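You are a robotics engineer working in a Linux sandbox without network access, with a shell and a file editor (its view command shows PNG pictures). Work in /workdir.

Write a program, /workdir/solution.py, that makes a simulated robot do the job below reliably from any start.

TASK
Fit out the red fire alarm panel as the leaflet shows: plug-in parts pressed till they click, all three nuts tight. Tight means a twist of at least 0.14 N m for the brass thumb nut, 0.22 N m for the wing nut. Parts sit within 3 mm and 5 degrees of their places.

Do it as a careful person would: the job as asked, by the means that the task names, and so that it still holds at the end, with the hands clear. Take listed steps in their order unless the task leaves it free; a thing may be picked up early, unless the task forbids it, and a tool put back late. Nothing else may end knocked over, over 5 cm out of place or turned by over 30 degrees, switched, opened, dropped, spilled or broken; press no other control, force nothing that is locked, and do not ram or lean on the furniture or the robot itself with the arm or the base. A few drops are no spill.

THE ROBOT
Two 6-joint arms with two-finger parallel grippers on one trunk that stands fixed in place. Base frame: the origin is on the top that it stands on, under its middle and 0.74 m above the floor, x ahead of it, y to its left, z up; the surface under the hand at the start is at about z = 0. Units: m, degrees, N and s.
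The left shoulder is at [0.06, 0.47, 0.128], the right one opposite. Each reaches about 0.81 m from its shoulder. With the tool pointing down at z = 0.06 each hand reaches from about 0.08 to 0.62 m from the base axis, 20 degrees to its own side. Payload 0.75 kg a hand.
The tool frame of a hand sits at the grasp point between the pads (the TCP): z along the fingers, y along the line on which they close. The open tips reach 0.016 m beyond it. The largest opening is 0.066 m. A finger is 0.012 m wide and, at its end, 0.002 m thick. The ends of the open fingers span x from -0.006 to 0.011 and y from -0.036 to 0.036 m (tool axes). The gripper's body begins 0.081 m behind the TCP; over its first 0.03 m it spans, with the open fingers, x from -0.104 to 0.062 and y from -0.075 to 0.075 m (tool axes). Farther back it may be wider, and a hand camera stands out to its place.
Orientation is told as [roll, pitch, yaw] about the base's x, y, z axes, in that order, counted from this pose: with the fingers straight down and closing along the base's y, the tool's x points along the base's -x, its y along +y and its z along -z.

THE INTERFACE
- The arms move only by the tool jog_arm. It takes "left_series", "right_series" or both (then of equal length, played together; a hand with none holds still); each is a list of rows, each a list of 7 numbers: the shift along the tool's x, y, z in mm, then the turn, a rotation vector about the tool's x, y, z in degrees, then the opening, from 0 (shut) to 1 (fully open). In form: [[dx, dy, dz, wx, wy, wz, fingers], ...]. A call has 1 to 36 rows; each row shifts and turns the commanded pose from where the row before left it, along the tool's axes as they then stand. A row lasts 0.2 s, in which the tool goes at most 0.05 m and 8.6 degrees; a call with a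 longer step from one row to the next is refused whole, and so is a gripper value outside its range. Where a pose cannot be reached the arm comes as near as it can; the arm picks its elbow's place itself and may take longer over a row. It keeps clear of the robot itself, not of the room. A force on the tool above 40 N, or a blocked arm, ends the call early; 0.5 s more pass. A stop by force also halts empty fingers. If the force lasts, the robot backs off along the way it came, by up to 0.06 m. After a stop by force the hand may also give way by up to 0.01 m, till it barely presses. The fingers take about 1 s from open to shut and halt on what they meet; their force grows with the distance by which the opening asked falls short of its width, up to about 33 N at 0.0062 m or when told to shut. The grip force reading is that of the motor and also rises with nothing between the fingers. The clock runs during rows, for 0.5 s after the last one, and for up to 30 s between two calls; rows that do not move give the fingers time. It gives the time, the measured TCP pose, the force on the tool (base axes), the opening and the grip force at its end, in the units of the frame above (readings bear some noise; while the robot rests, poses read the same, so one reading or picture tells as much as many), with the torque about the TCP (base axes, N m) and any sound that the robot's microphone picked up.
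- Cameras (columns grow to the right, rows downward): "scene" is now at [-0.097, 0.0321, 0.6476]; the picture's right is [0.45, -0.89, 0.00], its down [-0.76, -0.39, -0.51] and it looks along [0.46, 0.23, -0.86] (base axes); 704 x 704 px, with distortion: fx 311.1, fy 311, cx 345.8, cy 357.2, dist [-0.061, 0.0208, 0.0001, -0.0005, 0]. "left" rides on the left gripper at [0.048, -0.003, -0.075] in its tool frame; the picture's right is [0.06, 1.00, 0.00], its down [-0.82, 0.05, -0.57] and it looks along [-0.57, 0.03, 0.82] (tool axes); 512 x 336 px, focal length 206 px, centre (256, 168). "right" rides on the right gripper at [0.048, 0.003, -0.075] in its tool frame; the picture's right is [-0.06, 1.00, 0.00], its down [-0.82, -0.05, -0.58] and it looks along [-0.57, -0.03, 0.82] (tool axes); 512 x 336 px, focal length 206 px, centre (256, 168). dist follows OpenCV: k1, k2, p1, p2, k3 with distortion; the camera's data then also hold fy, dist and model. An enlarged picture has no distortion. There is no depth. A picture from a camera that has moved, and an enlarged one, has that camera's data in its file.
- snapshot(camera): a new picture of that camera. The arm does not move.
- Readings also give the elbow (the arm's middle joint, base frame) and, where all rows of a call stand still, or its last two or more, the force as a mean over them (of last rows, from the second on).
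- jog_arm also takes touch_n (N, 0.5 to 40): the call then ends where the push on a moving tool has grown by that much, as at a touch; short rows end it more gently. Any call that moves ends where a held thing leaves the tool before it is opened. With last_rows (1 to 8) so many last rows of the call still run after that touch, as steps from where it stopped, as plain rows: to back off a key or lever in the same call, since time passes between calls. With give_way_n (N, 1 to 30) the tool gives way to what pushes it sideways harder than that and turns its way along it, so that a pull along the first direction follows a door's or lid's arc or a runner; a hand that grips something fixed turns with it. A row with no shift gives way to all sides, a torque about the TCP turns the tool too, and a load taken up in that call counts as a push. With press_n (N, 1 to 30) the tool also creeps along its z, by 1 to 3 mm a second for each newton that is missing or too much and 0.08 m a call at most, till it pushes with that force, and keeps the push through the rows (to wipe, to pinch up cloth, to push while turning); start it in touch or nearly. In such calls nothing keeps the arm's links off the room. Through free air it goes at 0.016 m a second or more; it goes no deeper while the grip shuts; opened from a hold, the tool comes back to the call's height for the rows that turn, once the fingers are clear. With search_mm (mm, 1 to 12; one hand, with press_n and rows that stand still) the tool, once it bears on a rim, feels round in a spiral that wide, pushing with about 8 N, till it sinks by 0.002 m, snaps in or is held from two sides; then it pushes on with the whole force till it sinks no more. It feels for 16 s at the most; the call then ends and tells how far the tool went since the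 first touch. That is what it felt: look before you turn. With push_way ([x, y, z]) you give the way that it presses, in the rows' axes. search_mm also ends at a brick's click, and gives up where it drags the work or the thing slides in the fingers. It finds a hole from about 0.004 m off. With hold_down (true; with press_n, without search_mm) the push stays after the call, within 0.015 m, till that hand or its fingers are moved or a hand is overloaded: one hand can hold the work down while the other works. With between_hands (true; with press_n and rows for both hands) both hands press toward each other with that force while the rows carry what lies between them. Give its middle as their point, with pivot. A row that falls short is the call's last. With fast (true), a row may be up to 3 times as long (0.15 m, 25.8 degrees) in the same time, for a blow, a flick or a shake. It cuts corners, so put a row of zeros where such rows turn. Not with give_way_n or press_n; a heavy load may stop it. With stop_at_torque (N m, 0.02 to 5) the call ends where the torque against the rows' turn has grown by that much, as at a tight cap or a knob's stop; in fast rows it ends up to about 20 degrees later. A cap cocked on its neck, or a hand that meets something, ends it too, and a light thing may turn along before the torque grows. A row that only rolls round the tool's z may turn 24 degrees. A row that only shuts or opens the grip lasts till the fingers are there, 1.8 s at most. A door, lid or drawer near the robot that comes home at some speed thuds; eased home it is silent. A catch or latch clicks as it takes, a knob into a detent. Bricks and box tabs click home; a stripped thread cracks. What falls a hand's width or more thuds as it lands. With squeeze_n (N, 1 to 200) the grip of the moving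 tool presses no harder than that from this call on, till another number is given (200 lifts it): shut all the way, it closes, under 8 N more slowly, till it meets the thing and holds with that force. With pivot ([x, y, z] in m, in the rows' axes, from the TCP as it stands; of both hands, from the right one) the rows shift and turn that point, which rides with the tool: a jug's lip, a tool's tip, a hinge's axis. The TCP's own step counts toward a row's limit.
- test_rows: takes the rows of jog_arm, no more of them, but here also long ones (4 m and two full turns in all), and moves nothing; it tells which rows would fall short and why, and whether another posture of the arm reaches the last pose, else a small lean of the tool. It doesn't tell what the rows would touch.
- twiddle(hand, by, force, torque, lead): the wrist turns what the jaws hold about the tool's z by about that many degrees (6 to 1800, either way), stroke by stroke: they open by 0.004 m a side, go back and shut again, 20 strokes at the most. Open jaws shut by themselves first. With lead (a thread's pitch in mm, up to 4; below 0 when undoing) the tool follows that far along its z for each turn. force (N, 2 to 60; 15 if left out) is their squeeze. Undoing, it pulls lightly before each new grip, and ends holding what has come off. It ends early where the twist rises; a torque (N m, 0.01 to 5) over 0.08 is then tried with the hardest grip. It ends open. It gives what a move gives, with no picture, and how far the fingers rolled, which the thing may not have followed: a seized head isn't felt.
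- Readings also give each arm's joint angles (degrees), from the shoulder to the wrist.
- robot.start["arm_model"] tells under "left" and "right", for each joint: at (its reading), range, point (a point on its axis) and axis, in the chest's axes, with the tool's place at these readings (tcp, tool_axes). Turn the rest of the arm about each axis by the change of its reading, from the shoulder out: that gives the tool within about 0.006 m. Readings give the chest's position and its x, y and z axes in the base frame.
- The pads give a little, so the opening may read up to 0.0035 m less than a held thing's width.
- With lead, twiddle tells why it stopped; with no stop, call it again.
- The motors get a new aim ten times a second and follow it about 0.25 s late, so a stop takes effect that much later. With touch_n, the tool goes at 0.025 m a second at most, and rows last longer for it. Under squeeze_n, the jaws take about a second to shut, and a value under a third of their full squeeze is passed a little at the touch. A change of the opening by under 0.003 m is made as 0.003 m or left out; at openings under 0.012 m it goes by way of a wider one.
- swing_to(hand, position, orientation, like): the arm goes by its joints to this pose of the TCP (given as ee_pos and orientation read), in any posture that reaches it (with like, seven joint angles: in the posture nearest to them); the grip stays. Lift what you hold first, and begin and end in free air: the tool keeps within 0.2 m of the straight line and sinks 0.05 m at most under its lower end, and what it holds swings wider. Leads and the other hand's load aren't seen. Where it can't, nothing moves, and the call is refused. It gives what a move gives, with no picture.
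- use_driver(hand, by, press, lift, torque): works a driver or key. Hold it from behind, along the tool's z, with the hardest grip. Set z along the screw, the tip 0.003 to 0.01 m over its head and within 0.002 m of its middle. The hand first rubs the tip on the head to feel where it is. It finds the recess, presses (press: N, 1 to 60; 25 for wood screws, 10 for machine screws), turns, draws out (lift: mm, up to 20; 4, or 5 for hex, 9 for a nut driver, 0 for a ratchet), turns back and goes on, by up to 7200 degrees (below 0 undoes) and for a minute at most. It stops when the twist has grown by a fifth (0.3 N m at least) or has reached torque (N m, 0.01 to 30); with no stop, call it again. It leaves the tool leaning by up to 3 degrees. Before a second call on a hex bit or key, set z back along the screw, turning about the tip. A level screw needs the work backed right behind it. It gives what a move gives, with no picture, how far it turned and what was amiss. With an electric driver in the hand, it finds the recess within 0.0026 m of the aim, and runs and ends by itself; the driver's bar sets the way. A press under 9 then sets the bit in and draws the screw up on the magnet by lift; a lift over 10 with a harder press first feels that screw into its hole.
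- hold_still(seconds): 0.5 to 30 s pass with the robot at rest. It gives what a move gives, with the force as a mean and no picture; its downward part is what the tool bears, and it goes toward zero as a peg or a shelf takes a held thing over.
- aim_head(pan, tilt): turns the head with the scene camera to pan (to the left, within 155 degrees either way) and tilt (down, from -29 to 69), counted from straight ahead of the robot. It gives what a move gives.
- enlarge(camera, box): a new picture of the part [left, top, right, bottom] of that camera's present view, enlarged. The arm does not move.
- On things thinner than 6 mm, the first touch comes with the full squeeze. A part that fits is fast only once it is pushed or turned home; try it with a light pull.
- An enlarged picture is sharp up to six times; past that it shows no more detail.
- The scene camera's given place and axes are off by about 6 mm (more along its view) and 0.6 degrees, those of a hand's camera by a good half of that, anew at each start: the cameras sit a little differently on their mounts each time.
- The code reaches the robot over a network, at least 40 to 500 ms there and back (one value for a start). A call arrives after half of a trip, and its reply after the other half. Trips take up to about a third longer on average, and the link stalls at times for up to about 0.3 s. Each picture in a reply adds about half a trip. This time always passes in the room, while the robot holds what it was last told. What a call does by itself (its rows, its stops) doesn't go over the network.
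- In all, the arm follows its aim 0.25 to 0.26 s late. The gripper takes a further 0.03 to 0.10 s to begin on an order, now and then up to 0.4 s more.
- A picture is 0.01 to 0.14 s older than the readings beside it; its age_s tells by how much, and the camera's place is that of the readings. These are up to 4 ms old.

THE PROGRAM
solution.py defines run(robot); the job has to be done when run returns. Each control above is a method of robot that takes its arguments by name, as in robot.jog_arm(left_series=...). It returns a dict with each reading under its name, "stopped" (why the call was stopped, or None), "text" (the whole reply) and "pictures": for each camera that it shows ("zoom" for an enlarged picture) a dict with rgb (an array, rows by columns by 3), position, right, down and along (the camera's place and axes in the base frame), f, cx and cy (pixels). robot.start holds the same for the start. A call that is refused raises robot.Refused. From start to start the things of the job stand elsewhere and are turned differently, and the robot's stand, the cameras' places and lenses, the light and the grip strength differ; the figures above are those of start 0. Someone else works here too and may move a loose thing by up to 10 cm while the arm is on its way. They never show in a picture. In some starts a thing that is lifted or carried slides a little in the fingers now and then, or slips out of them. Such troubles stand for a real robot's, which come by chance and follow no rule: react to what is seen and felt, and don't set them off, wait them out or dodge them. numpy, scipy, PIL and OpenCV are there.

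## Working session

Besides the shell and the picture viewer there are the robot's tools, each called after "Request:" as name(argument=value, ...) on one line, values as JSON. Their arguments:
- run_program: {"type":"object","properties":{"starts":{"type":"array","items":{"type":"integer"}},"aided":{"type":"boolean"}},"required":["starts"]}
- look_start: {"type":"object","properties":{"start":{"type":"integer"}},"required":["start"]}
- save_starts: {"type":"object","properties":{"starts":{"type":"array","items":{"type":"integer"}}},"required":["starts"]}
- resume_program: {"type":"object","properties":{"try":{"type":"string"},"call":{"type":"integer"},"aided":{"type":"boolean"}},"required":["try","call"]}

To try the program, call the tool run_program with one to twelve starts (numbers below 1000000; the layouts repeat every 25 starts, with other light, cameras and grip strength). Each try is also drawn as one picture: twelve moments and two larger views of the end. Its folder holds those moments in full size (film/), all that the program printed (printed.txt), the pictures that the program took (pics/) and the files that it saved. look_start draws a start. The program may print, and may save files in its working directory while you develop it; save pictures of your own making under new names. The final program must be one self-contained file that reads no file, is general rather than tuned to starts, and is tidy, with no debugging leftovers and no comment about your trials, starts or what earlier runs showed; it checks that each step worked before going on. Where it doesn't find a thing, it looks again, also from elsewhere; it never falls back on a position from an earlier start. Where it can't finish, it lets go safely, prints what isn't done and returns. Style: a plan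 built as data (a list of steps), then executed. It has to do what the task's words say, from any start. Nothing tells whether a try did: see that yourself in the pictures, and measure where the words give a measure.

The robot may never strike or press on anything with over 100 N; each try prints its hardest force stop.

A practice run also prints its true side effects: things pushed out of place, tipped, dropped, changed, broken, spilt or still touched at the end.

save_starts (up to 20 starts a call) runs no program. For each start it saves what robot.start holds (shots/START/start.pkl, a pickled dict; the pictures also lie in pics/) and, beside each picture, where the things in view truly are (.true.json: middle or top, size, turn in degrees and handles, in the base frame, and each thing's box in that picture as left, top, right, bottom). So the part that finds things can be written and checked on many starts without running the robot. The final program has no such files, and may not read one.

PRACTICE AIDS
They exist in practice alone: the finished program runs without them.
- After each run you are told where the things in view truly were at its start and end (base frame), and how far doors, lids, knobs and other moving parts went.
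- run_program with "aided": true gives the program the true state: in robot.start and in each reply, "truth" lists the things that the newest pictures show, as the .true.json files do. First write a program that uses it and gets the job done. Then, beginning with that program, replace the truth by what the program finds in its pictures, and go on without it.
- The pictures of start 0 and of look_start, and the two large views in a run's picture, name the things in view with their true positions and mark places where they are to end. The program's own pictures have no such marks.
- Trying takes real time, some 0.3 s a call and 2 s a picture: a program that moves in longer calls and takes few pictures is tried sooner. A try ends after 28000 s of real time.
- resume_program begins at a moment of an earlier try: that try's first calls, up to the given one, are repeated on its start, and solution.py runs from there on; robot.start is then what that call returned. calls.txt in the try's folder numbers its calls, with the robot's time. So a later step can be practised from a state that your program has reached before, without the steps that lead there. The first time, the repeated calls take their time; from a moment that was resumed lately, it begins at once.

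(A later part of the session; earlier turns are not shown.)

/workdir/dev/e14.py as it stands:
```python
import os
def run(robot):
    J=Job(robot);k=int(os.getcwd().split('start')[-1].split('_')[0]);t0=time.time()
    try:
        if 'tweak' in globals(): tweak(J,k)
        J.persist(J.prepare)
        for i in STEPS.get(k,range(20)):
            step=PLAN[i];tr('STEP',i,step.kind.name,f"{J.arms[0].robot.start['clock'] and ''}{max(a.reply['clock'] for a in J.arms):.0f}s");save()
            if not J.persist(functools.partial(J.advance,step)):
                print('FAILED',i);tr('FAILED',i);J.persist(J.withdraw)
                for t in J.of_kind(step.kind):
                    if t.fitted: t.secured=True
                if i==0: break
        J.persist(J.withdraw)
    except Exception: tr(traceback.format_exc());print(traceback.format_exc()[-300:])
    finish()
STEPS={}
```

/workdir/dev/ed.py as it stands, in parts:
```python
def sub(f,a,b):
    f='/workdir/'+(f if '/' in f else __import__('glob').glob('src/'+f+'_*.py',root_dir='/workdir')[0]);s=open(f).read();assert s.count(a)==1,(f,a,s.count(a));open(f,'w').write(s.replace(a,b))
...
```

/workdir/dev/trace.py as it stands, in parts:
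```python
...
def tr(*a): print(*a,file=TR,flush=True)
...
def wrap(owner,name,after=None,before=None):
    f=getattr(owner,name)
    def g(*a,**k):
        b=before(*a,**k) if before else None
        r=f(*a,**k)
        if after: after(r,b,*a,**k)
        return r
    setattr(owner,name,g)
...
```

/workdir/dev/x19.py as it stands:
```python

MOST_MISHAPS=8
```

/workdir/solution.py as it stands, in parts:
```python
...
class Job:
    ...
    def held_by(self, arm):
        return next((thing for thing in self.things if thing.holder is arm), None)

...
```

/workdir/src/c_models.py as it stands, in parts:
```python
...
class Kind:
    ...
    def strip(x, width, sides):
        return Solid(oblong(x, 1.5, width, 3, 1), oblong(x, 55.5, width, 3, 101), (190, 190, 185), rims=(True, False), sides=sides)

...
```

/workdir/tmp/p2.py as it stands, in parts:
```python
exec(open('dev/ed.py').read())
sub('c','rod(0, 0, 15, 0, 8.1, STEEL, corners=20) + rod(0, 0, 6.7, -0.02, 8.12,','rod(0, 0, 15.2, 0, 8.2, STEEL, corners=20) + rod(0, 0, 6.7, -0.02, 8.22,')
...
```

```bash
cd /workdir; cat src/k_job.py
```

```text
# ---------------------------------------------------------------------------
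# The job: skills for one part at a time, and what to do when one of them fails.
# ---------------------------------------------------------------------------

SCENERY = (CASE, NEIGHBOUR, LEAFLET, BOARD, MAT, REST)
SEARCH_ORDER = (*SCENERY, STRAP, BATTERY, BATTERY, SUPPLY, DISPLAY, BLUE_PLUG, CARD, CARD, ORANGE_PLUG, YELLOW_PLUG, FUSE, FUSE,
                THUMB_NUT, THUMB_NUT, WHITE_PLUG, BUZZER, RELAY, RELAY, WING_NUT)
LOOKOUTS = tuple(np.array([x, y, 0]) for x in (0.38, 0.25, 0.51, 0.12, 0.62) for y in (0, -0.38, 0.38))
MOST_MOVES, MOST_MISHAPS, MOST_STROKES = 60, 15, 30
TIGHT_MARGINS = ((2, 0.17), (7, 0.1))    # so many readings in a row are to be so much over the twist that is asked
FLIPS = (np.eye(4), turn(z=math.pi), turn(y=math.pi), turn(x=math.pi))


class Job:
    def __init__(self, robot):
        self.robot, self.head = robot, Head(robot)
        self.arms = [Arm(robot, side) for side in ("left", "right")]
        self.things = [Thing(kind) for kind in SEARCH_ORDER]
        self.case, self.stale = self.of_kind(CASE)[0], False
        self.case.fitted = True

    def of_kind(self, kind):
        return [thing for thing in self.things if thing.kind is kind]

    def others(self, thing):
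        return [other for other in self.things if other is not thing]

    def held_by(self, arm):
        return next((thing for thing in self.things if thing.holder is arm), None)

    def around(self, thing, point=None):
        return bodies_near(self.others(thing), thing.middle if point is None else point)

    def nearest_arm(self, point):
        return min(self.arms, key=lambda arm: norm(arm.shoulder[:3, 3] - point))

    def seat(self, step):
        return self.of_kind(step.base)[0].T @ shift(*np.multiply(step.place, MM))

    def sits(self, T, step):
        """Whether a part in this pose is in its seat, though it may not be home yet."""
        off = inverse(self.seat(step)) @ T
        square = step.twist or (off @ step.kind.likenesses)[:, 0, 0].max() > math.cos(6 * DEG)
        return square and norm(off[:2, 3]) < 3 * MM and off[2, 3] < step.entered * MM and lean(T) < (6 if step.twist or step.clicks else 3.5) * DEG

    def move_panel(self, step):
        for thing in self.things:
            thing.T = step @ thing.T if thing.fitted else thing.T

    # Moving ------------------------------------------------------------------

    def travel(self, arm, goal, jaws=None):
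        """Takes a hand to a pose; out of a tight place and into one it goes slowly and straight."""
        load, fixed = self.held_by(arm), obstacles(self.things)
        if np.isnan(joint_angles(arm.shoulder, goal)).any():
            raise Trouble(f"out of the {arm.side} arm's reach")
        own = carried_blocks(arm, jaws or arm.opening, load)
        if rise := headroom(arm, arm.tool, own, fixed):
            arm.slide(shift(z=rise) @ arm.tool, stride=0.015)
        arm.jaws, above = jaws or arm.jaws, shift(z=(rise := headroom(arm, goal, own, fixed))) @ goal
        try:
            arm.go(travel_path(arm, q := joint_angles(arm.shoulder, above), own, fixed))
            arm.swing(q)
            if rise:
                arm.settle(above, 1.2 * MM)
                arm.slide(goal, stride=0.015)
        except Trouble:
            arm.shunned += [goal] * (load is None or arm.holds(load.width))
            raise

    def park(self, arm):
        goal = pose((0.24, math.copysign(0.5, arm.shoulder[1, 3]), 0.3), TOOL_DOWN)
        if not arm.is_at(goal, 0.02):
            self.travel(arm, goal)

    def use(self, arm):
        """Clears the other arm away."""
        self.park(self.arms[1 - self.arms.index(arm)])
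        return arm

    # Looking -----------------------------------------------------------------

    def survey(self, kinds=SEARCH_ORDER):
        """Checks from the head where the loose things are, and looks for those that are not there."""
        for arm in self.arms:
            self.park(arm)
        survey, self.stale = Survey(self.head.survey(), self.things), False
        if not self.case.examined:
            self.find_panel(survey)
        loose = [t for t in self.things if t.kind in kinds and not t.holder and not t.fitted]
        for thing in placed(loose):
            survey.confirm(thing)
        for anywhere in (False, True):
            for thing in loose:
                if thing.T is None:
                    survey.find(thing, survey.GOOD if anywhere or thing.kind in SCENERY else survey.SURE, anywhere)
        return survey

    def find_panel(self, survey):
        """Finds the case; if it has been shifted, so has all that is in it."""
        found = Thing(CASE)
        Survey(survey.views, []).find(found, survey.GOOD)
        if self.case.T is None:
            self.case.T = found.T
        elif found.T is not None and found.T[:3, 0] @ self.case.T[:3, 0] > 0.7:
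            self.move_panel(upright(found.T, self.case.T[2, 3]) @ inverse(upright(self.case.T)))
        self.case.examined = self.case.T is not None

    def seek(self, thing):
        """Looks for a thing with a hand's camera where it was last seen, then from the head, then all over the bench."""
        if thing.last_seen is not None:
            self.look_round(thing, thing.last_seen[:3, 3] * (1, 1, 0))
        if thing.T is None:
            survey = self.survey()
            if thing.T is None:
                survey.find(thing, survey.FAIR, True, tries=32)
        for spot in LOOKOUTS:
            if thing.T is None:
                self.look_round(thing, spot + (0, self.case.T[1, 3], 0))
        if thing.T is None:
            raise Trouble(f"no {thing.kind.name} is in sight")

    def look_round(self, thing, spot):
        arm = self.nearest_arm(spot)
        if (goal := overlook(arm, spot, self.things)) is not None:
            self.travel(self.use(arm), goal, FULL_OPENING)
            survey = Survey([arm.look(spot + y * goal[:3, 1], 0.09) for y in (0, -0.14, 0.14)], self.things)
            survey.find(thing, survey.FAIR, True)

    def find_case(self):
        """Starts the calibration with the case as the head sees it."""
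        views = self.survey(SCENERY[:3]).views
        if self.case.T is None:
            raise Trouble("the panel case is not in sight")
        calibration = Calibration([*self.arms, self.head], upright(self.case.T, 0))
        for view in sorted(views, key=lambda v: norm(v.pixels(self.case.middle) - v.centre)):
            if view.inside(view.pixels(apply(calibration.case, CASE.shape.points))).mean() > 0.3:
                calibration.sight_case(self.head, view, CASE.shape)
        return calibration

    def prepare(self):
        """Finds the case, calibrates the cameras and the arms on it, and then finds everything else."""
        calibration = self.find_case()
        for arm in self.arms:
            self.calibrate(self.use(arm), calibration)
        self.case.T = calibration.case
        for thing in self.others(self.case):
            thing.T = None
        self.survey()
        for thing in self.things:
            if thing.T is None and thing.kind.grips:
                with contextlib.suppress(Trouble):
                    self.seek(thing)
        return True

    def calibrate(self, arm, calibration):
        unseen = blocks(np.eye(4), spans([span(400, 0, 700, 2000, 0, 90)]))
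        arm.jaws = FULL_OPENING
        for q in calibration.best_postures(arm, outlooks(arm, calibration.case), 7):
            with contextlib.suppress(Trouble):
                arm.go(travel_path(arm, q, carried_blocks(arm, arm.jaws, None), np.vstack([obstacles(self.things), unseen])))
                calibration.sight_case(arm, arm.look(self.case.middle, 0.26), CASE.shape)
        views, openings = [], []
        for jaws in (0.05, 0.03, 0.012):
            arm.grip(jaws)
            views.append(arm.look(apply(arm.tool, (0, 0, 5 * MM)), 0.026))
            openings.append(arm.opening)
        calibration.sight_fingers(arm, views, openings)
        arm.jaws = FULL_OPENING

    def sight(self, arm, thing, earlier=(), reach=8 * MM):
        """Fits a lying thing in a new picture from a hand and in earlier ones; gives the new picture."""
        kind, others, ground = thing.kind, self.around(thing), ground_at(self.others(thing), thing.middle)
        view = arm.look(thing.middle, norm(kind.size) / 2 + reach + 8 * MM)
        views, spreads = [*earlier, view], (7, 3.5, 1.8, 1.0)
        tips = 3 * DEG if kind is BOARD or kind.size.max() < 0.07 else DEG
        stiffness = doubt((5 * MM, 5 * MM, 2 * MM), (tips, tips, 10 * DEG))

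        def settle(shape, T):
            found = refine(views, shape, T, stiffness, others, spreads)
            return Fit(found.T, found.score - borrowed(view, shape, found.T, others))

        def best(shape, poses, keep):
            starts = [T for _, T in search(view, shape, poses, reach, others, 0.6 * MM, keep)]
            return max((settle(shape, T) for T in starts), key=lambda f: f.score, default=Fit(thing.T))

        def put_down(T):
            middle = apply(T, kind.middle)
            height = apply(kind.resting(T, 0, 0, ground), kind.middle)[2]
            return kind.resting(T, *view.on_level(view.pixels(middle), height)[:2], ground)

        if apply(thing.T, kind.corners)[:, 2].min() < -MM:
            thing.T = put_down(thing.T)
        fit = settle(thing.shape, thing.T)
        if fit.score < 0.6 or not earlier:
            turns = (0,) if kind.turns > 2 and lean(thing.T) < 0.5 else (0, -6, 6)
            poses = [nudged(thing.T, np.r_[0, 0, 0, 0, 0, a * DEG], thing.middle) for a in turns]
            fit = max(fit, best(thing.shape, poses, 2), key=lambda f: f.score - 0.03 * (f is not fit))
        if fit.score < (0.4 if thing.examined else 0.55) and kind not in SUPPORTS:
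            poses = [kind.resting(turn(z=a * DEG) @ rest, *thing.middle[:2], ground) for rest in kind.rests
                     for a in range(0, 180 if kind.marked else 360, 12)]
            anew = best(kind.shape, poses, 6)
            if anew.score < 0.55:
                anew = fit_leaning(view, kind.shape, anew, functools.partial(settle, kind.shape), others, 0.6 * MM)
            if anew.score > fit.score + 0.08:
                fit, thing.votes, thing.examined = anew, None, False
        flat, lowest = put_down(levelled(fit.T)), apply(fit.T, kind.corners)[:, 2].min() - ground
        level = norm(difference(flat, fit.T) * (0, 0, 25, 1, 1, 0)) < 9 * DEG
        if level or 0 < lowest < 5 * MM:
            stiffness = doubt((5 * MM, 5 * MM, 0.2 * MM), (0.2 * DEG, 0.2 * DEG, 10 * DEG))
            flat = settle(thing.shape, flat if level else put_down(fit.T))
            fit = max(fit, flat, key=lambda f: f.score + (0.1 if kind is WING_NUT else 0.05) * (f is flat))
        if fit.score < (0.3 if earlier else 0.36):
            thing.doubt()
            self.stale |= thing.T is None
            raise Trouble(f"the {kind.name} is not where it was")
        thing.T = fit.T
        return view

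    def tell_way_up(self, thing, view, T):
        """Adds what a view shows of a block's marks to what earlier ones did; gives the turn that its pose then needs."""
        if not thing.kind.marked or (thing.kind is BATTERY and abs(T[2, 1]) < 0.7):
            return FLIPS[0]
        middle, others = pose(thing.kind.middle), self.around(thing, apply(T, thing.kind.middle))
        flips = [middle @ flip @ inverse(middle) for flip in FLIPS]
        votes = np.array([mark_evidence(view, thing.kind.close, T @ flip, others) for flip in flips])
        best = votes.argmax() if thing.votes is None else ((votes := votes + 0.75 * thing.votes) + (0.03, 0, 0, 0)).argmax()
        thing.votes = votes[np.arange(4) ^ best]
        return flips[best] if best else FLIPS[0]

    def examine(self, arm, thing, near):
        """Looks at a thing aslant, for its exact place, its way up and the places of its neighbours."""
        self.travel(arm, viewpoint(arm, thing, self.others(thing), near), FULL_OPENING)
        wide, surroundings = arm.look(), thing.blocks[None] + np.r_[0, 0, 0, [0.04] * 3, [0] * 9]
        for other in placed(self.others(thing)):
            if not other.fitted and clearance(surroundings, other.blocks)[0] < 0:
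                stiffness = doubt((4 * MM, 4 * MM, 0.5 * MM), (0.5 * DEG, 0.5 * DEG, 2 * DEG))
                for _, T in search(wide, other.shape, [other.T], 9 * MM, self.around(other), keep=1):
                    fit = refine([wide], other.shape, T, stiffness, self.around(other), guess=other.T)
                    other.T = fit.T if fit.score > 0.45 and fit.count > 25 else other.T
        view = self.sight(arm, thing, reach=0.014)
        thing.T, thing.examined = thing.T @ self.tell_way_up(thing, view, thing.T), True

    def sight_held(self, arm, thing, view):
        """Fits the held thing, which may have slid along the pads."""
        tool, slid = arm.tool, difference(thing.grasp, thing.gripped) * (1, 0, 1, 0, 1, 0)
        guess, others = tool @ nudged(thing.gripped, slid), self.around(thing, tool[:3, 3])
        stiffness = doubt((2 * MM, 0.6 * MM, 2 * MM), (2 * DEG, 4 * DEG, 1.5 * DEG), tool)
        fit = first = refine([view], thing.shape, tool @ thing.grasp, stiffness, others, (5, 2.5, 1.3, 0.9), guess)
        if fit.score < 0.55:
            pads = tool @ pose((PAD_MIDDLE, 0, TIP - 2 * MM))
            poses = [pads @ turn(y=a * DEG) @ shift(z=z * MM) @ inverse(pads) @ guess for a in (0, -8, 8, -18, 18, -30, 30) for z in (0, -4, 4)]
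            for _, T in search(view, thing.shape, poses, 5 * MM, others, 0.5 * MM, 5, level=False):
                along_pads = tool @ nudged(thing.gripped, difference(inverse(tool) @ T, thing.gripped) * (1, 0, 1, 0, 1, 0))
                other = refine([view], thing.shape, T, stiffness, others, (4, 2, 1.3, 0.9), along_pads)
                other.score = other.score * min(other.count / max(first.count, 1), 1) ** 0.5 - 0.1
                fit = max(fit, other, key=lambda f: f.score)
        if fit.score > 0.3:
            thing.grasp = inverse(tool) @ fit.T

    def look_at_held(self, arm, thing, beyond=0.0):
        if not arm.holds(thing.width):
            raise Trouble(f"the {thing.kind.name} is not in the fingers")
        middle = apply(shift(z=-beyond / 2) @ arm.tool @ thing.grasp, thing.kind.middle)
        view = arm.look(middle, norm(thing.kind.size) / 2 + beyond / 2 + 0.01)
        if not thing.askew:
            self.sight_held(arm, thing, view)
        return view

    def sight_panel(self, views, step):
        """Fits the case or the board in close views, and then the sharp edges inside the case if they matter."""
        stiffness, spreads = doubt((1.5 * MM, 1.5 * MM, 0.5 * MM), (0.15 * DEG, 0.15 * DEG, 0.5 * DEG)), (5, 2.5, 1.3, 0.9)

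        def fit_of(base, shape, reach=0):
            others = [t.body for t in self.others(base) if t.fitted and t is not self.case]
            starts = [T for _, T in search(views[-1], shape, [base.T], reach, others, keep=2)] if reach else [base.T]
< truncated lines 279-338 >
...eturn
        tips = apply(goal(), [(x * MM, y * arm.jaws / 2, TIP) for x in (-1, 10) for y in (-1, 1)])[:, 2].min()
        bottom, top = np.percentile(apply(thing.T, thing.kind.corners)[:, 2] - tips, (0, 100))
        above = min(top + 3 * MM, HOVER - 5 * MM)
        arm.slide(goal(above + 3 * MM))
        self.sight(arm, thing, views)
        if has_changed():
            return
        arm.shunned.append(goal())
        self.reach_round(arm, thing, goal(), above)
        if (thing.kind is CARD and bottom > -1.6 * MM) or (thing.kind is WING_NUT and lean(thing.T) > 0.5):
            arm.touch_down(2 * MM - min(bottom, 0))
            arm.relax()
        self.close_on(arm, thing, route.width, 30 if route.askew else 5)
        miss = difference(inverse(arm.tool) @ thing.T, route.grasp) * (1, route.askew, 1, 0, 1, 0)
        thing.holder, thing.gripped, thing.grasp, thing.failures = arm, route.grasp, nudged(route.grasp, miss), 0
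        thing.askew, thing.width = route.askew, round(arm.opening / MM) + 2 if route.askew else route.width
        arm.slide(shift(z=HOVER) @ arm.tool, stride=0.015, learn=False)
        self.look_at_held(arm, thing)
        arm.shunned.pop()

    def reach_round(self, arm, thing, goal, above):
        """Lowers the open fingers round a thing."""
        arm.clicked = False
        arm.lower(goal, above, 1.1 * MM, stride=7 * MM)
        miss = difference(goal, arm.tool)[:3]
        if miss[2] < -2.5 * MM or (np.abs(miss @ goal[:3, :3]) > np.array([4, 3.5, 5]) * MM).any():
            raise Trouble(f"the fingers did not get round the {thing.kind.name}")

    def close_on(self, arm, thing, width, leeway=5):
        jaws = arm.jaws
        arm.grip(0)
        if not arm.holds(width, leeway):
            arm.grip(jaws)
            thing.examined = False
            raise Trouble(f"the fingers missed the {thing.kind.name}")

    def let_go(self, arm, thing, T):
        arm.relax()
        arm.grip(opening_for(thing.width) * MM)
        thing.T, thing.holder = T, None
        arm.slide(raised(arm.tool, HOVER), stride=0.015, learn=False)

    def set_down(self, thing, station):
        arm = thing.holder
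        self.travel(arm, shift(z=0.03) @ station @ inverse(thing.grasp))
        self.look_at_held(arm, thing)
        goal = station @ inverse(thing.grasp)
        arm.slide(shift(z=8 * MM) @ goal)
        arm.lower(shift(z=-1.8 * MM) @ goal, 5 * MM, 2 * MM, stride=3.5 * MM)
        if thing.askew or thing.failures or thing.kind is WING_NUT or np.abs(station[2, :3]).max() < 0.999:
            thing.examined, thing.votes = False, None
        if station[2, 2] > 0.5:
            station = thing.kind.resting(levelled(station), *station[:2, 3], ground_at(self.things, station[:3, 3]))
        self.let_go(arm, thing, shift(*(arm.tool @ thing.grasp)[:2, 3] - station[:2, 3]) @ station)

    def height(self, thing, step):
        """How far the held part still is over its seat."""
        return (thing.holder.tool @ thing.grasp)[2, 3] - self.seat(step)[2, 3]

    def enter(self, thing, step, turned):
        """Guides a held part into the mouth of its seat, and lowers it till it meets something."""
        arm, mouth = thing.holder, step.depth * MM

        def goal(height):
            return shift(z=height) @ self.seat(step) @ turned @ inverse(thing.grasp)

        def bottom():
            return (arm.tool @ thing.grasp)[:3, 3]

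        def look(beyond):
            view = self.look_at_held(arm, thing, beyond)
            if beyond > 0.02 and (flip := self.tell_way_up(thing, view, arm.tool @ thing.grasp)) is not FLIPS[0]:
                thing.grasp, thing.gripped, thing.T = thing.grasp @ flip, thing.gripped @ flip, thing.T @ flip
                raise Trouble(f"the {thing.kind.name} is held the wrong way round")
            view.screens.append((thing.shape, arm.tool @ thing.grasp))
            return view

        def is_in():
            deep = self.height(thing, step) < max(step.entered * MM, 0.4 * mouth)
            return arm.clicked or (deep and norm((bottom() - self.seat(step)[:3, 3])[:2]) < 3.5 * MM)

        self.travel(arm, goal(mouth + 0.022))
        views = [look(0.03)]
        self.sight_panel(views, step)
        arm.slide(goal(mouth + 7 * MM))
        for _ in range(3):
            views[1:] = [look(0.015)]
            self.sight_panel(views, step)
            if arm.is_at(goal(self.height(thing, step)), 1.8 * MM, bottom()):
                break
            arm.settle(goal(mouth + 7 * MM), MM, bottom(), tries=2)
        arm.lower(goal(mouth - 2 * MM), 3.5 * MM, 0.45 * MM, bottom)
        arm.touch_down(self.height(thing, step) + 0.5 * MM)
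        if not is_in():
            arm.feel_round()
            arm.touch_down(self.height(thing, step) + 0.5 * MM)
        if not arm.clicked:
            self.look_at_held(arm, thing)
        if not is_in():
            raise Trouble(f"the {thing.kind.name} did not enter its seat")

    def snap_in(self, thing, step):
        """Presses a held part home; one that does not click is left to the fingertips only if it stands straight in its socket."""
        arm = thing.holder
        arm.press_home()
        if not arm.clicked:
            self.look_at_held(arm, thing)
            if self.height(thing, step) < -2 * MM or not self.sits(arm.tool @ thing.grasp, step):
                raise Trouble(f"the {thing.kind.name} went awry in its socket")

    def insert(self, thing, step, turned):
        arm = thing.holder
        arm.clicked, thing.failures = False, thing.failures + 1
        thing.bound_for = shift(z=step.entered / 2 * MM) @ self.seat(step) @ turned
        try:
            self.enter(thing, step, turned)
            if step.clicks:
                self.snap_in(thing, step)
        except Trouble:
            if not (step.clicks and arm.clicked):
                raise
        height = self.height(thing, step) if step.twist else 2 * MM * (step.clicks and not arm.clicked)
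        thing.fitted, thing.failures = True, 0
        self.let_go(arm, thing, shift(z=height) @ self.seat(step) @ turned)
        if not step.twist and not step.clicks:
            self.sight_seated(arm, thing, step)
        thing.secured = arm.clicked if step.clicks else not step.twist

    def secure(self, thing, step):
        """Tightens a nut, presses a plug-in part home, or looks whether another part sits well."""
        if step.twist:
            self.tighten(thing, step)
        elif step.clicks:
            self.push_home(thing, step)
        else:
            arm = self.use(self.nearest_arm(thing.middle))
            self.travel(arm, viewpoint(arm, thing, self.others(thing), arm.joints), FULL_OPENING)
            self.sight_seated(arm, thing, step)
        thing.secured = True

    def push_home(self, thing, step):
        """Presses with the fingertips on a part that stands in its socket; one that will not click is taken out again."""
        thing.failures += 1
        if thing.failures > 2:
            thing.fitted, thing.examined = False, False
            raise Trouble(f"the {thing.kind.name} is stuck in its socket")
        arm, tool = fingertip_on(self.arms, self.others(thing), thing)
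        self.travel(self.use(arm), shift(z=0.02) @ thing.T @ tool, 0.04)
        self.sight_seated(arm, thing, step)
        arm.grip(0)
        arm.clicked = False
        arm.slide(shift(z=8 * MM) @ thing.T @ tool)
        arm.lower(thing.T @ tool, 4 * MM, 0.7 * MM, lambda: apply(arm.tool, (PAD_MIDDLE, 0, TIP)))
        with contextlib.suppress(Trouble):
            arm.touch_down(6 * MM)
            arm.press_home()
        arm.relax()
        arm.slide(shift(z=HOVER) @ arm.tool, stride=0.015, learn=False)
        if not arm.clicked:
            raise Trouble(f"the {thing.kind.name} did not click")
        thing.T = pose(self.seat(step)[:3, 3], thing.T)

    def tighten(self, nut, step):
        """Runs a nut down its stud by rolls of the wrist, till the twist is well over what is asked."""
        wrench = Wrench(self.arms, self.others(nut), nut)
        arm, jaws, was_tight = self.use(wrench.arm), opening_for(wrench.sweep) * MM, False
        self.travel(arm, shift(z=0.025) @ wrench.start(), jaws)
        for _ in range(MOST_STROKES):
            self.sight_seated(arm, nut, step)
            goal = wrench.start()
            arm.roll(joint_angles(arm.shoulder, goal)[5] - arm.joints[5])
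            if arm.tool[2, 3] - goal[2, 3] < 0.01:
                arm.settle(goal, 0.9 * MM, tries=3)
            self.reach_round(arm, nut, goal, 0.012)
            self.close_on(arm, nut, wrench.width)
            first, near_seat = arm.joints[5], was_tight or nut.T[2, 3] - self.seat(step)[2, 3] < 1.8 * MM
            arm.press(8 if near_seat else 3)
            was_tight = self.wind(arm, wrench, 5 * DEG if near_seat else 15 * DEG, step.twist)
            turned = arm.joints[5] - first
            nut.T, nut.wound = nut.T @ turn(z=-turned) @ shift(z=-0.9 * MM * turned / 2 / math.pi), True
            arm.relax()
            arm.grip(jaws)
            if was_tight and near_seat:
                return arm.slide(shift(z=HOVER) @ arm.tool, stride=0.015, learn=False)
        raise Trouble(f"the {nut.kind.name} does not get tight")

    def wind(self, arm, wrench, stride, twist):
        """Rolls on to the end of a stroke; tells whether the nut got tight on the way."""
        while wrench.last - arm.joints[5] > 4 * DEG:
            if not arm.roll(min(wrench.last - arm.joints[5], MOST_ROWS * stride), stride, stop_at_torque=0.12):
                twists = []
                while len(twists) < 6 or (len(twists) < 30 and np.mean(twists[-3:]) > 0.15 and arm.joints[5] < wrench.last + 4 * DEG):
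                    if not arm.holds(wrench.width):
                        raise Trouble(f"the fingers slipped off the {wrench.nut.kind.name}")
                    arm.roll(1.5 * DEG)
                    twists.append(arm.twist)
                    if any(sum(twists[-count:]) / count > twist + margin for count, margin in TIGHT_MARGINS):
                        return True
        return False

    def recover(self):
        """Lifts the hands clear after a mishap, and takes note of what they no longer hold."""
        for arm in self.arms:
            thing = self.held_by(arm)
            with contextlib.suppress(Trouble):
                if thing:
                    arm.grip(0)
                    if not arm.holds(thing.width):
                        self.note_fall(arm, thing)
                elif arm.jaws == 0:
                    arm.grip(min(arm.opening + SPARE_OPENING * MM, FULL_OPENING))
                if arm.tool[2, 3] < 0.15:
                    arm.relax()
                    arm.follow(arm.line(shift(z=0.03) @ arm.tool, stride=0.01), learn=False)

    def note_fall(self, arm, thing):
        """A thing that has left the fingers counts as last seen beneath them, or as in its seat till that is looked at."""
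        T = arm.tool @ thing.grasp
        middle = apply(T, thing.kind.middle)
        thing.last_seen = thing.kind.resting(levelled(T), *middle[:2], ground_at(self.others(thing), middle))
        thing.fitted = thing.bound_for is not None and norm((T - thing.bound_for)[:2, 3]) < 0.015
        thing.holder, thing.T, thing.misses = None, thing.bound_for if thing.fitted else None, []
        arm.grip(opening_for(thing.width) * MM)

    # One step of the plan ----------------------------------------------------

    def route(self, step):
        """The best route for a part that will do for a step, or else for one that is in its way."""
        def plan(thing, seat=None, things=self.things, askew=False):
            return Route(self.arms, things, thing, seat, step.tilt_cost, askew)

        seat = self.seat(step)
        if held := next((t for t in self.things if t.holder), None):
            route = plan(held, seat) if held.kind is step.kind and held.failures < 3 else None
            return route if route and route.works else plan(held)
        parts = [t for t in self.of_kind(step.kind) if not t.fitted]
        for part in parts:
            if part.T is None:
                self.seek(part)
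        route = min((plan(t, seat) for t in parts), key=lambda r: (r.cost - 3 * r.thing.examined, r.thing.examined))
        if route.works or not route.thing.examined:
            return route
        for thing in parts:
            if (route := plan(thing, seat, askew=True)).works:
                return route
            for other in sorted(placed(self.others(thing)), key=lambda t: norm(t.middle - thing.middle))[:5]:
                if other.kind.grips and not other.fitted and plan(thing, seat, self.others(other), True).works:
                    if (route := plan(other, askew=True)).works:
                        return route
        for thing in parts:
            thing.examined, self.stale = False, True
            thing.doubt()
        raise Trouble(f"no way to handle the {step.kind.name}")

    def advance(self, step):
        """Does the next piece of a step; tells whether the step is then done."""
        for thing in self.of_kind(step.kind):
            if thing.fitted and not thing.secured:
                self.secure(thing, step)
                return True
        if self.stale:
            self.survey()
        route = self.route(step)
        thing = route.thing
        if not thing.examined:
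            arm = route.arm if route.works else self.nearest_arm(thing.middle)
            self.examine(self.use(arm), thing, joint_angles(arm.shoulder, thing.T @ inverse(route.grasp)) if route.works else arm.joints)
            thing.fitted = thing.kind is step.kind and thing.failures < 3 and self.sits(thing.T, step)
        elif not thing.holder:
            self.use(route.arm)
            self.pick(thing, route)
        elif route.station is not None:
            self.set_down(thing, route.next_pose())
        else:
            self.insert(thing, step, inverse(self.seat(step)) @ route.next_pose())
        return thing.secured

    def persist(self, work):
        """Calls on a piece of work till it tells that it is done, recovering from what goes wrong; tells whether it got done."""
        mishaps = 0
        for _ in range(MOST_MOVES):
            try:
                if work():
                    return True
            except (Trouble, self.robot.Refused) as trouble:
                print(f"Mishap: {trouble}.")
                self.recover()
                if (mishaps := mishaps + 1) == MOST_MISHAPS:
                    break
        return False

    def withdraw(self):
        """Sets down what the hands still hold, and takes them clear of the work."""
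        for thing in self.things:
            if thing.holder:
                self.set_down(thing, Route(self.arms, self.things, thing).next_pose())
        for arm in self.arms:
            self.park(arm)
        return True
```

```bash
cd /workdir; for f in src/*.py; do echo "== $f"; head -4 $f | cut -c1-100; tail -n 3 $f | cat -A | cut -c1-60; done
```

```text
== src/a_geometry.py
import collections
import contextlib
import functools
import itertools
    return np.block([[np.eye(3), np.cross(arm, np.eye(3))], 
$
$
== src/b_solids.py
# ---------------------------------------------------------------------------
# Shapes: every thing is a set of convex solids, written down in millimetres.
# ---------------------------------------------------------------------------

        self.bevel, self.owner = rows[:, 12], rows[:, 13].as
$
$
== src/c_models.py
# ---------------------------------------------------------------------------
# The things of the job. A part's origin is the middle of its underside as it sits in the panel.
# ---------------------------------------------------------------------------

BATTERY = Kind("battery", box(0, 0, 96, 25, 0, 62, (45, 45, 
               ((1, 25, ((0, 0, 42), (-20, 0, 42), (20, 0, 4
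               box(-18, -12.1, 48, 1, 41, 51, (45, 45, 51), 
== src/d_vision.py
# ---------------------------------------------------------------------------
# Vision: shapes are matched to the edges of pictures.
# ---------------------------------------------------------------------------

            facing = face @ unit(view.T[:3, 3] - apply(T, ma
            evidence += 0.15 * np.clip(math.log(contrast / b
    return evidence$
== src/e_kinematics.py
# ---------------------------------------------------------------------------
# Kinematics. A chain is the shoulder's pose and six joints, all counted as on the right arm.
# ---------------------------------------------------------------------------

                     np.arccos(np.clip(W[..., 2, 2], -1, 1))
$
$
== src/f_arm.py
# ---------------------------------------------------------------------------
# The arms: soft joints with friction, whose readings are corrected by a calibration.
# ---------------------------------------------------------------------------

        return view$
$
$
== src/g_calibration.py
# ---------------------------------------------------------------------------
# The head's camera, and the calibration of all three cameras on the case.
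# ---------------------------------------------------------------------------

        return chosen$
$
$
== src/h_clearance.py
# ---------------------------------------------------------------------------
# Clearance. A block is a row of numbers: middle, half size, and a 3 x 3 matrix of axes.
# ---------------------------------------------------------------------------

    return group[:, None, :3] + (signs * group[:, None, 3:6]
$
$
== src/i_survey.py
# ---------------------------------------------------------------------------
# Finding things: pictures are laid onto a map of the bench, on which colour and edges tell where to
# ---------------------------------------------------------------------------

            if best.T is not None and best.score > enough:$
                break$
        thing.T, thing.votes, thing.examined = best.T, None,
== src/j_planning.py
# ---------------------------------------------------------------------------
# Planning: which hand takes a thing how, and where it is set down for a new grasp if one will not d
# ---------------------------------------------------------------------------

    if best is None:$
        raise Trouble(f"no clear way for the {arm.side} arm"
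    return [q for a, b in itertools.pairwise(best) for q in 
== src/k_job.py


# ---------------------------------------------------------------------------
# The job: skills for one part at a time, and what to do when one of them fails.
        return True$
$
$
== src/l_plan.py
# ---------------------------------------------------------------------------
# The plan, as the leaflet shows it. Places are millimetres in the frame of the case or the board.
# ---------------------------------------------------------------------------

            left.pop(0)$
    job.persist(job.withdraw)$
    print("Not done: " + ", ".join(step.kind.name for step i
```

```bash
cd /workdir; python3 - <<'E'
import glob
fs=sorted(glob.glob('src/*.py'))
for f in fs:
    s=open(f).read().strip('\n')+'\n'
    open(f,'w').write(s+('\n\n' if f!=fs[-1] else ''))
exec(open('dev/ed.py').read())
sub('k','''            except (Trouble, self.robot.Refused) as trouble:''','''            except (Trouble, self.robot.Refused, ArithmeticError, LookupError, ValueError, cv2.error) as trouble:''')
E
cat dev/ed.py; sed -n 275,342p src/k_job.py
```

```text
def sub(f,a,b):
    f='/workdir/'+(f if '/' in f else __import__('glob').glob('src/'+f+'_*.py',root_dir='/workdir')[0]);s=open(f).read();assert s.count(a)==1,(f,a,s.count(a));open(f,'w').write(s.replace(a,b))
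def between(f,a,b,new):
    """replaces from a up to (not including) b"""
    f='/workdir/'+(f if '/' in f else __import__('glob').glob('src/'+f+'_*.py',root_dir='/workdir')[0]);s=open(f).read();assert s.count(a)==1,(f,a,s.count(a));i=s.index(a);j=s.index(b,i+1) if b else len(s);open(f,'w').write(s[:i]+new+s[j:])
            others = [t.body for t in self.others(base) if t.fitted and t is not self.case]
            starts = [T for _, T in search(views[-1], shape, [base.T], reach, others, keep=2)] if reach else [base.T]
            return max((refine(views, shape, T, stiffness, others, spreads) for T in starts), key=lambda f: f.score, default=Fit(base.T))

        base = self.of_kind(step.base)[0]
        fit = fit_of(base, base.kind.shape)
        if fit.score < 0.42:
            fit = max(fit, fit_of(base, base.kind.shape, 0.012), key=lambda f: f.score - 0.08 * (f is not fit))
        if fit.score < 0.25:
            self.case.examined, self.stale = False, True
            raise Trouble("the panel is not where it was")
        self.move_panel(fit.T @ inverse(base.T))
        if (base is self.case or step.twist) and (fit := fit_of(self.case, CASE.close)).score > 0.42:
            self.move_panel(fit.T @ inverse(self.case.T))

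    def fit_seated(self, view, thing, step):
        others, tips, spreads = self.around(thing), (0.5 if step.twist else 2) * DEG, (7, 3.5, 1.8, 1)
        stiffness = doubt((1.2 * MM, 1.2 * MM, 2 * MM), (tips, tips, 8 * DEG))
        guess = pose((*self.seat(step)[:2, 3], thing.T[2, 3]), upright(thing.T))
        fit = refine([view], thing.shape, guess, stiffness, others, spreads)
        if fit.score < 0.5:
            yaws = range(0, 360 // thing.kind.turns if step.twist else 1, 15)
            poses = [shift(z=z * MM) @ guess @ turn(z=yaw * DEG) for z in ((0,) if thing.wound else (0, 5)) for yaw in yaws]
            fits = [refine([view], thing.shape, T, stiffness, others, spreads) for _, T in search(view, thing.shape, poses, 4 * MM, others)]
            fit = max([fit, *fits], key=lambda f: f.score - 0.05 * (f is not fit))
        return fit

    def sight_seated(self, arm, thing, step):
        """Fits a part in its seat, for its height and the way it points; one that is not there counts as loose again.

        A nut on its stud tells by itself how the panel has crept."""
        view = arm.look(thing.middle, norm(thing.kind.size) / 2 + 0.028)
        if step.twist and (fit := self.fit_seated(view, thing, step)).score > 0.4 and self.sits(fit.T, step):
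            self.move_panel(shift(*(fit.T - self.seat(step))[:2, 3]))
        else:
            self.sight_panel([view], step)
            fit = self.fit_seated(view, thing, step)
        if fit.score < 0.3 or not self.sits(fit.T, step):
            if not thing.wound:
                thing.T, thing.fitted, thing.examined = fit.T, False, False
            raise Trouble(f"the {thing.kind.name} is not in its seat")
        thing.T = upright(fit.T)

    # Handling ----------------------------------------------------------------

    def pick(self, thing, route):
        """Takes a thing up, unless it turns out to lie otherwise than planned."""
        arm, planned = route.arm, thing.T

        def goal(rise=0.0):
            return raised(thing.T @ inverse(route.grasp), rise)

        def has_changed():
            change = difference(thing.T @ pose(thing.kind.middle), planned @ pose(thing.kind.middle))
            turned = change[3:] * (1, 1, thing.kind.turns < 3 or lean(planned) > 0.5)
            return not thing.examined or norm(change[:3]) > 6 * MM or norm(turned) > 7 * DEG

        self.travel(arm, goal(HOVER), opening_for(route.width) * MM)
        views = [self.sight(arm, thing)]
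        thing.T = thing.T @ self.tell_way_up(thing, views[0], thing.T)
        if has_changed():
            return
        tips = apply(goal(), [(x * MM, y * arm.jaws / 2, TIP) for x in (-1, 10) for y in (-1, 1)])[:, 2].min()
        bottom, top = np.percentile(apply(thing.T, thing.kind.corners)[:, 2] - tips, (0, 100))
        above = min(top + 3 * MM, HOVER - 5 * MM)
        arm.slide(goal(above + 3 * MM))
        self.sight(arm, thing, views)
        if has_changed():
```

```bash
cd /workdir; python3 - <<'E'
exec(open('dev/ed.py').read())
sub('k','''            thing = self.held_by(arm)
            with contextlib.suppress(Trouble):''','''            thing = self.held_by(arm)
            with contextlib.suppress(Trouble, self.robot.Refused):''')
E
cat >> dev/trace.py <<'E'
import sys
wrap(Job,'recover',None,lambda J:None if isinstance(sys.exc_info()[1],Trouble) else tr('TROUBLE unexpected',traceback.format_exc()))
E
cat src/*.py dev/trace.py dev/e14.py dev/x19.py > solution.py; python3 -c "
import os;os.chdir('/tmp');exec(open('/workdir/solution.py').read())"; rm -rf tmp/src_023; cp -r src tmp/src_023; df -h /workdir | tail -1; du -sh runs
```

```text
/dev/vda        252G  7.8G   74G  10% /
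6.3G	runs
```

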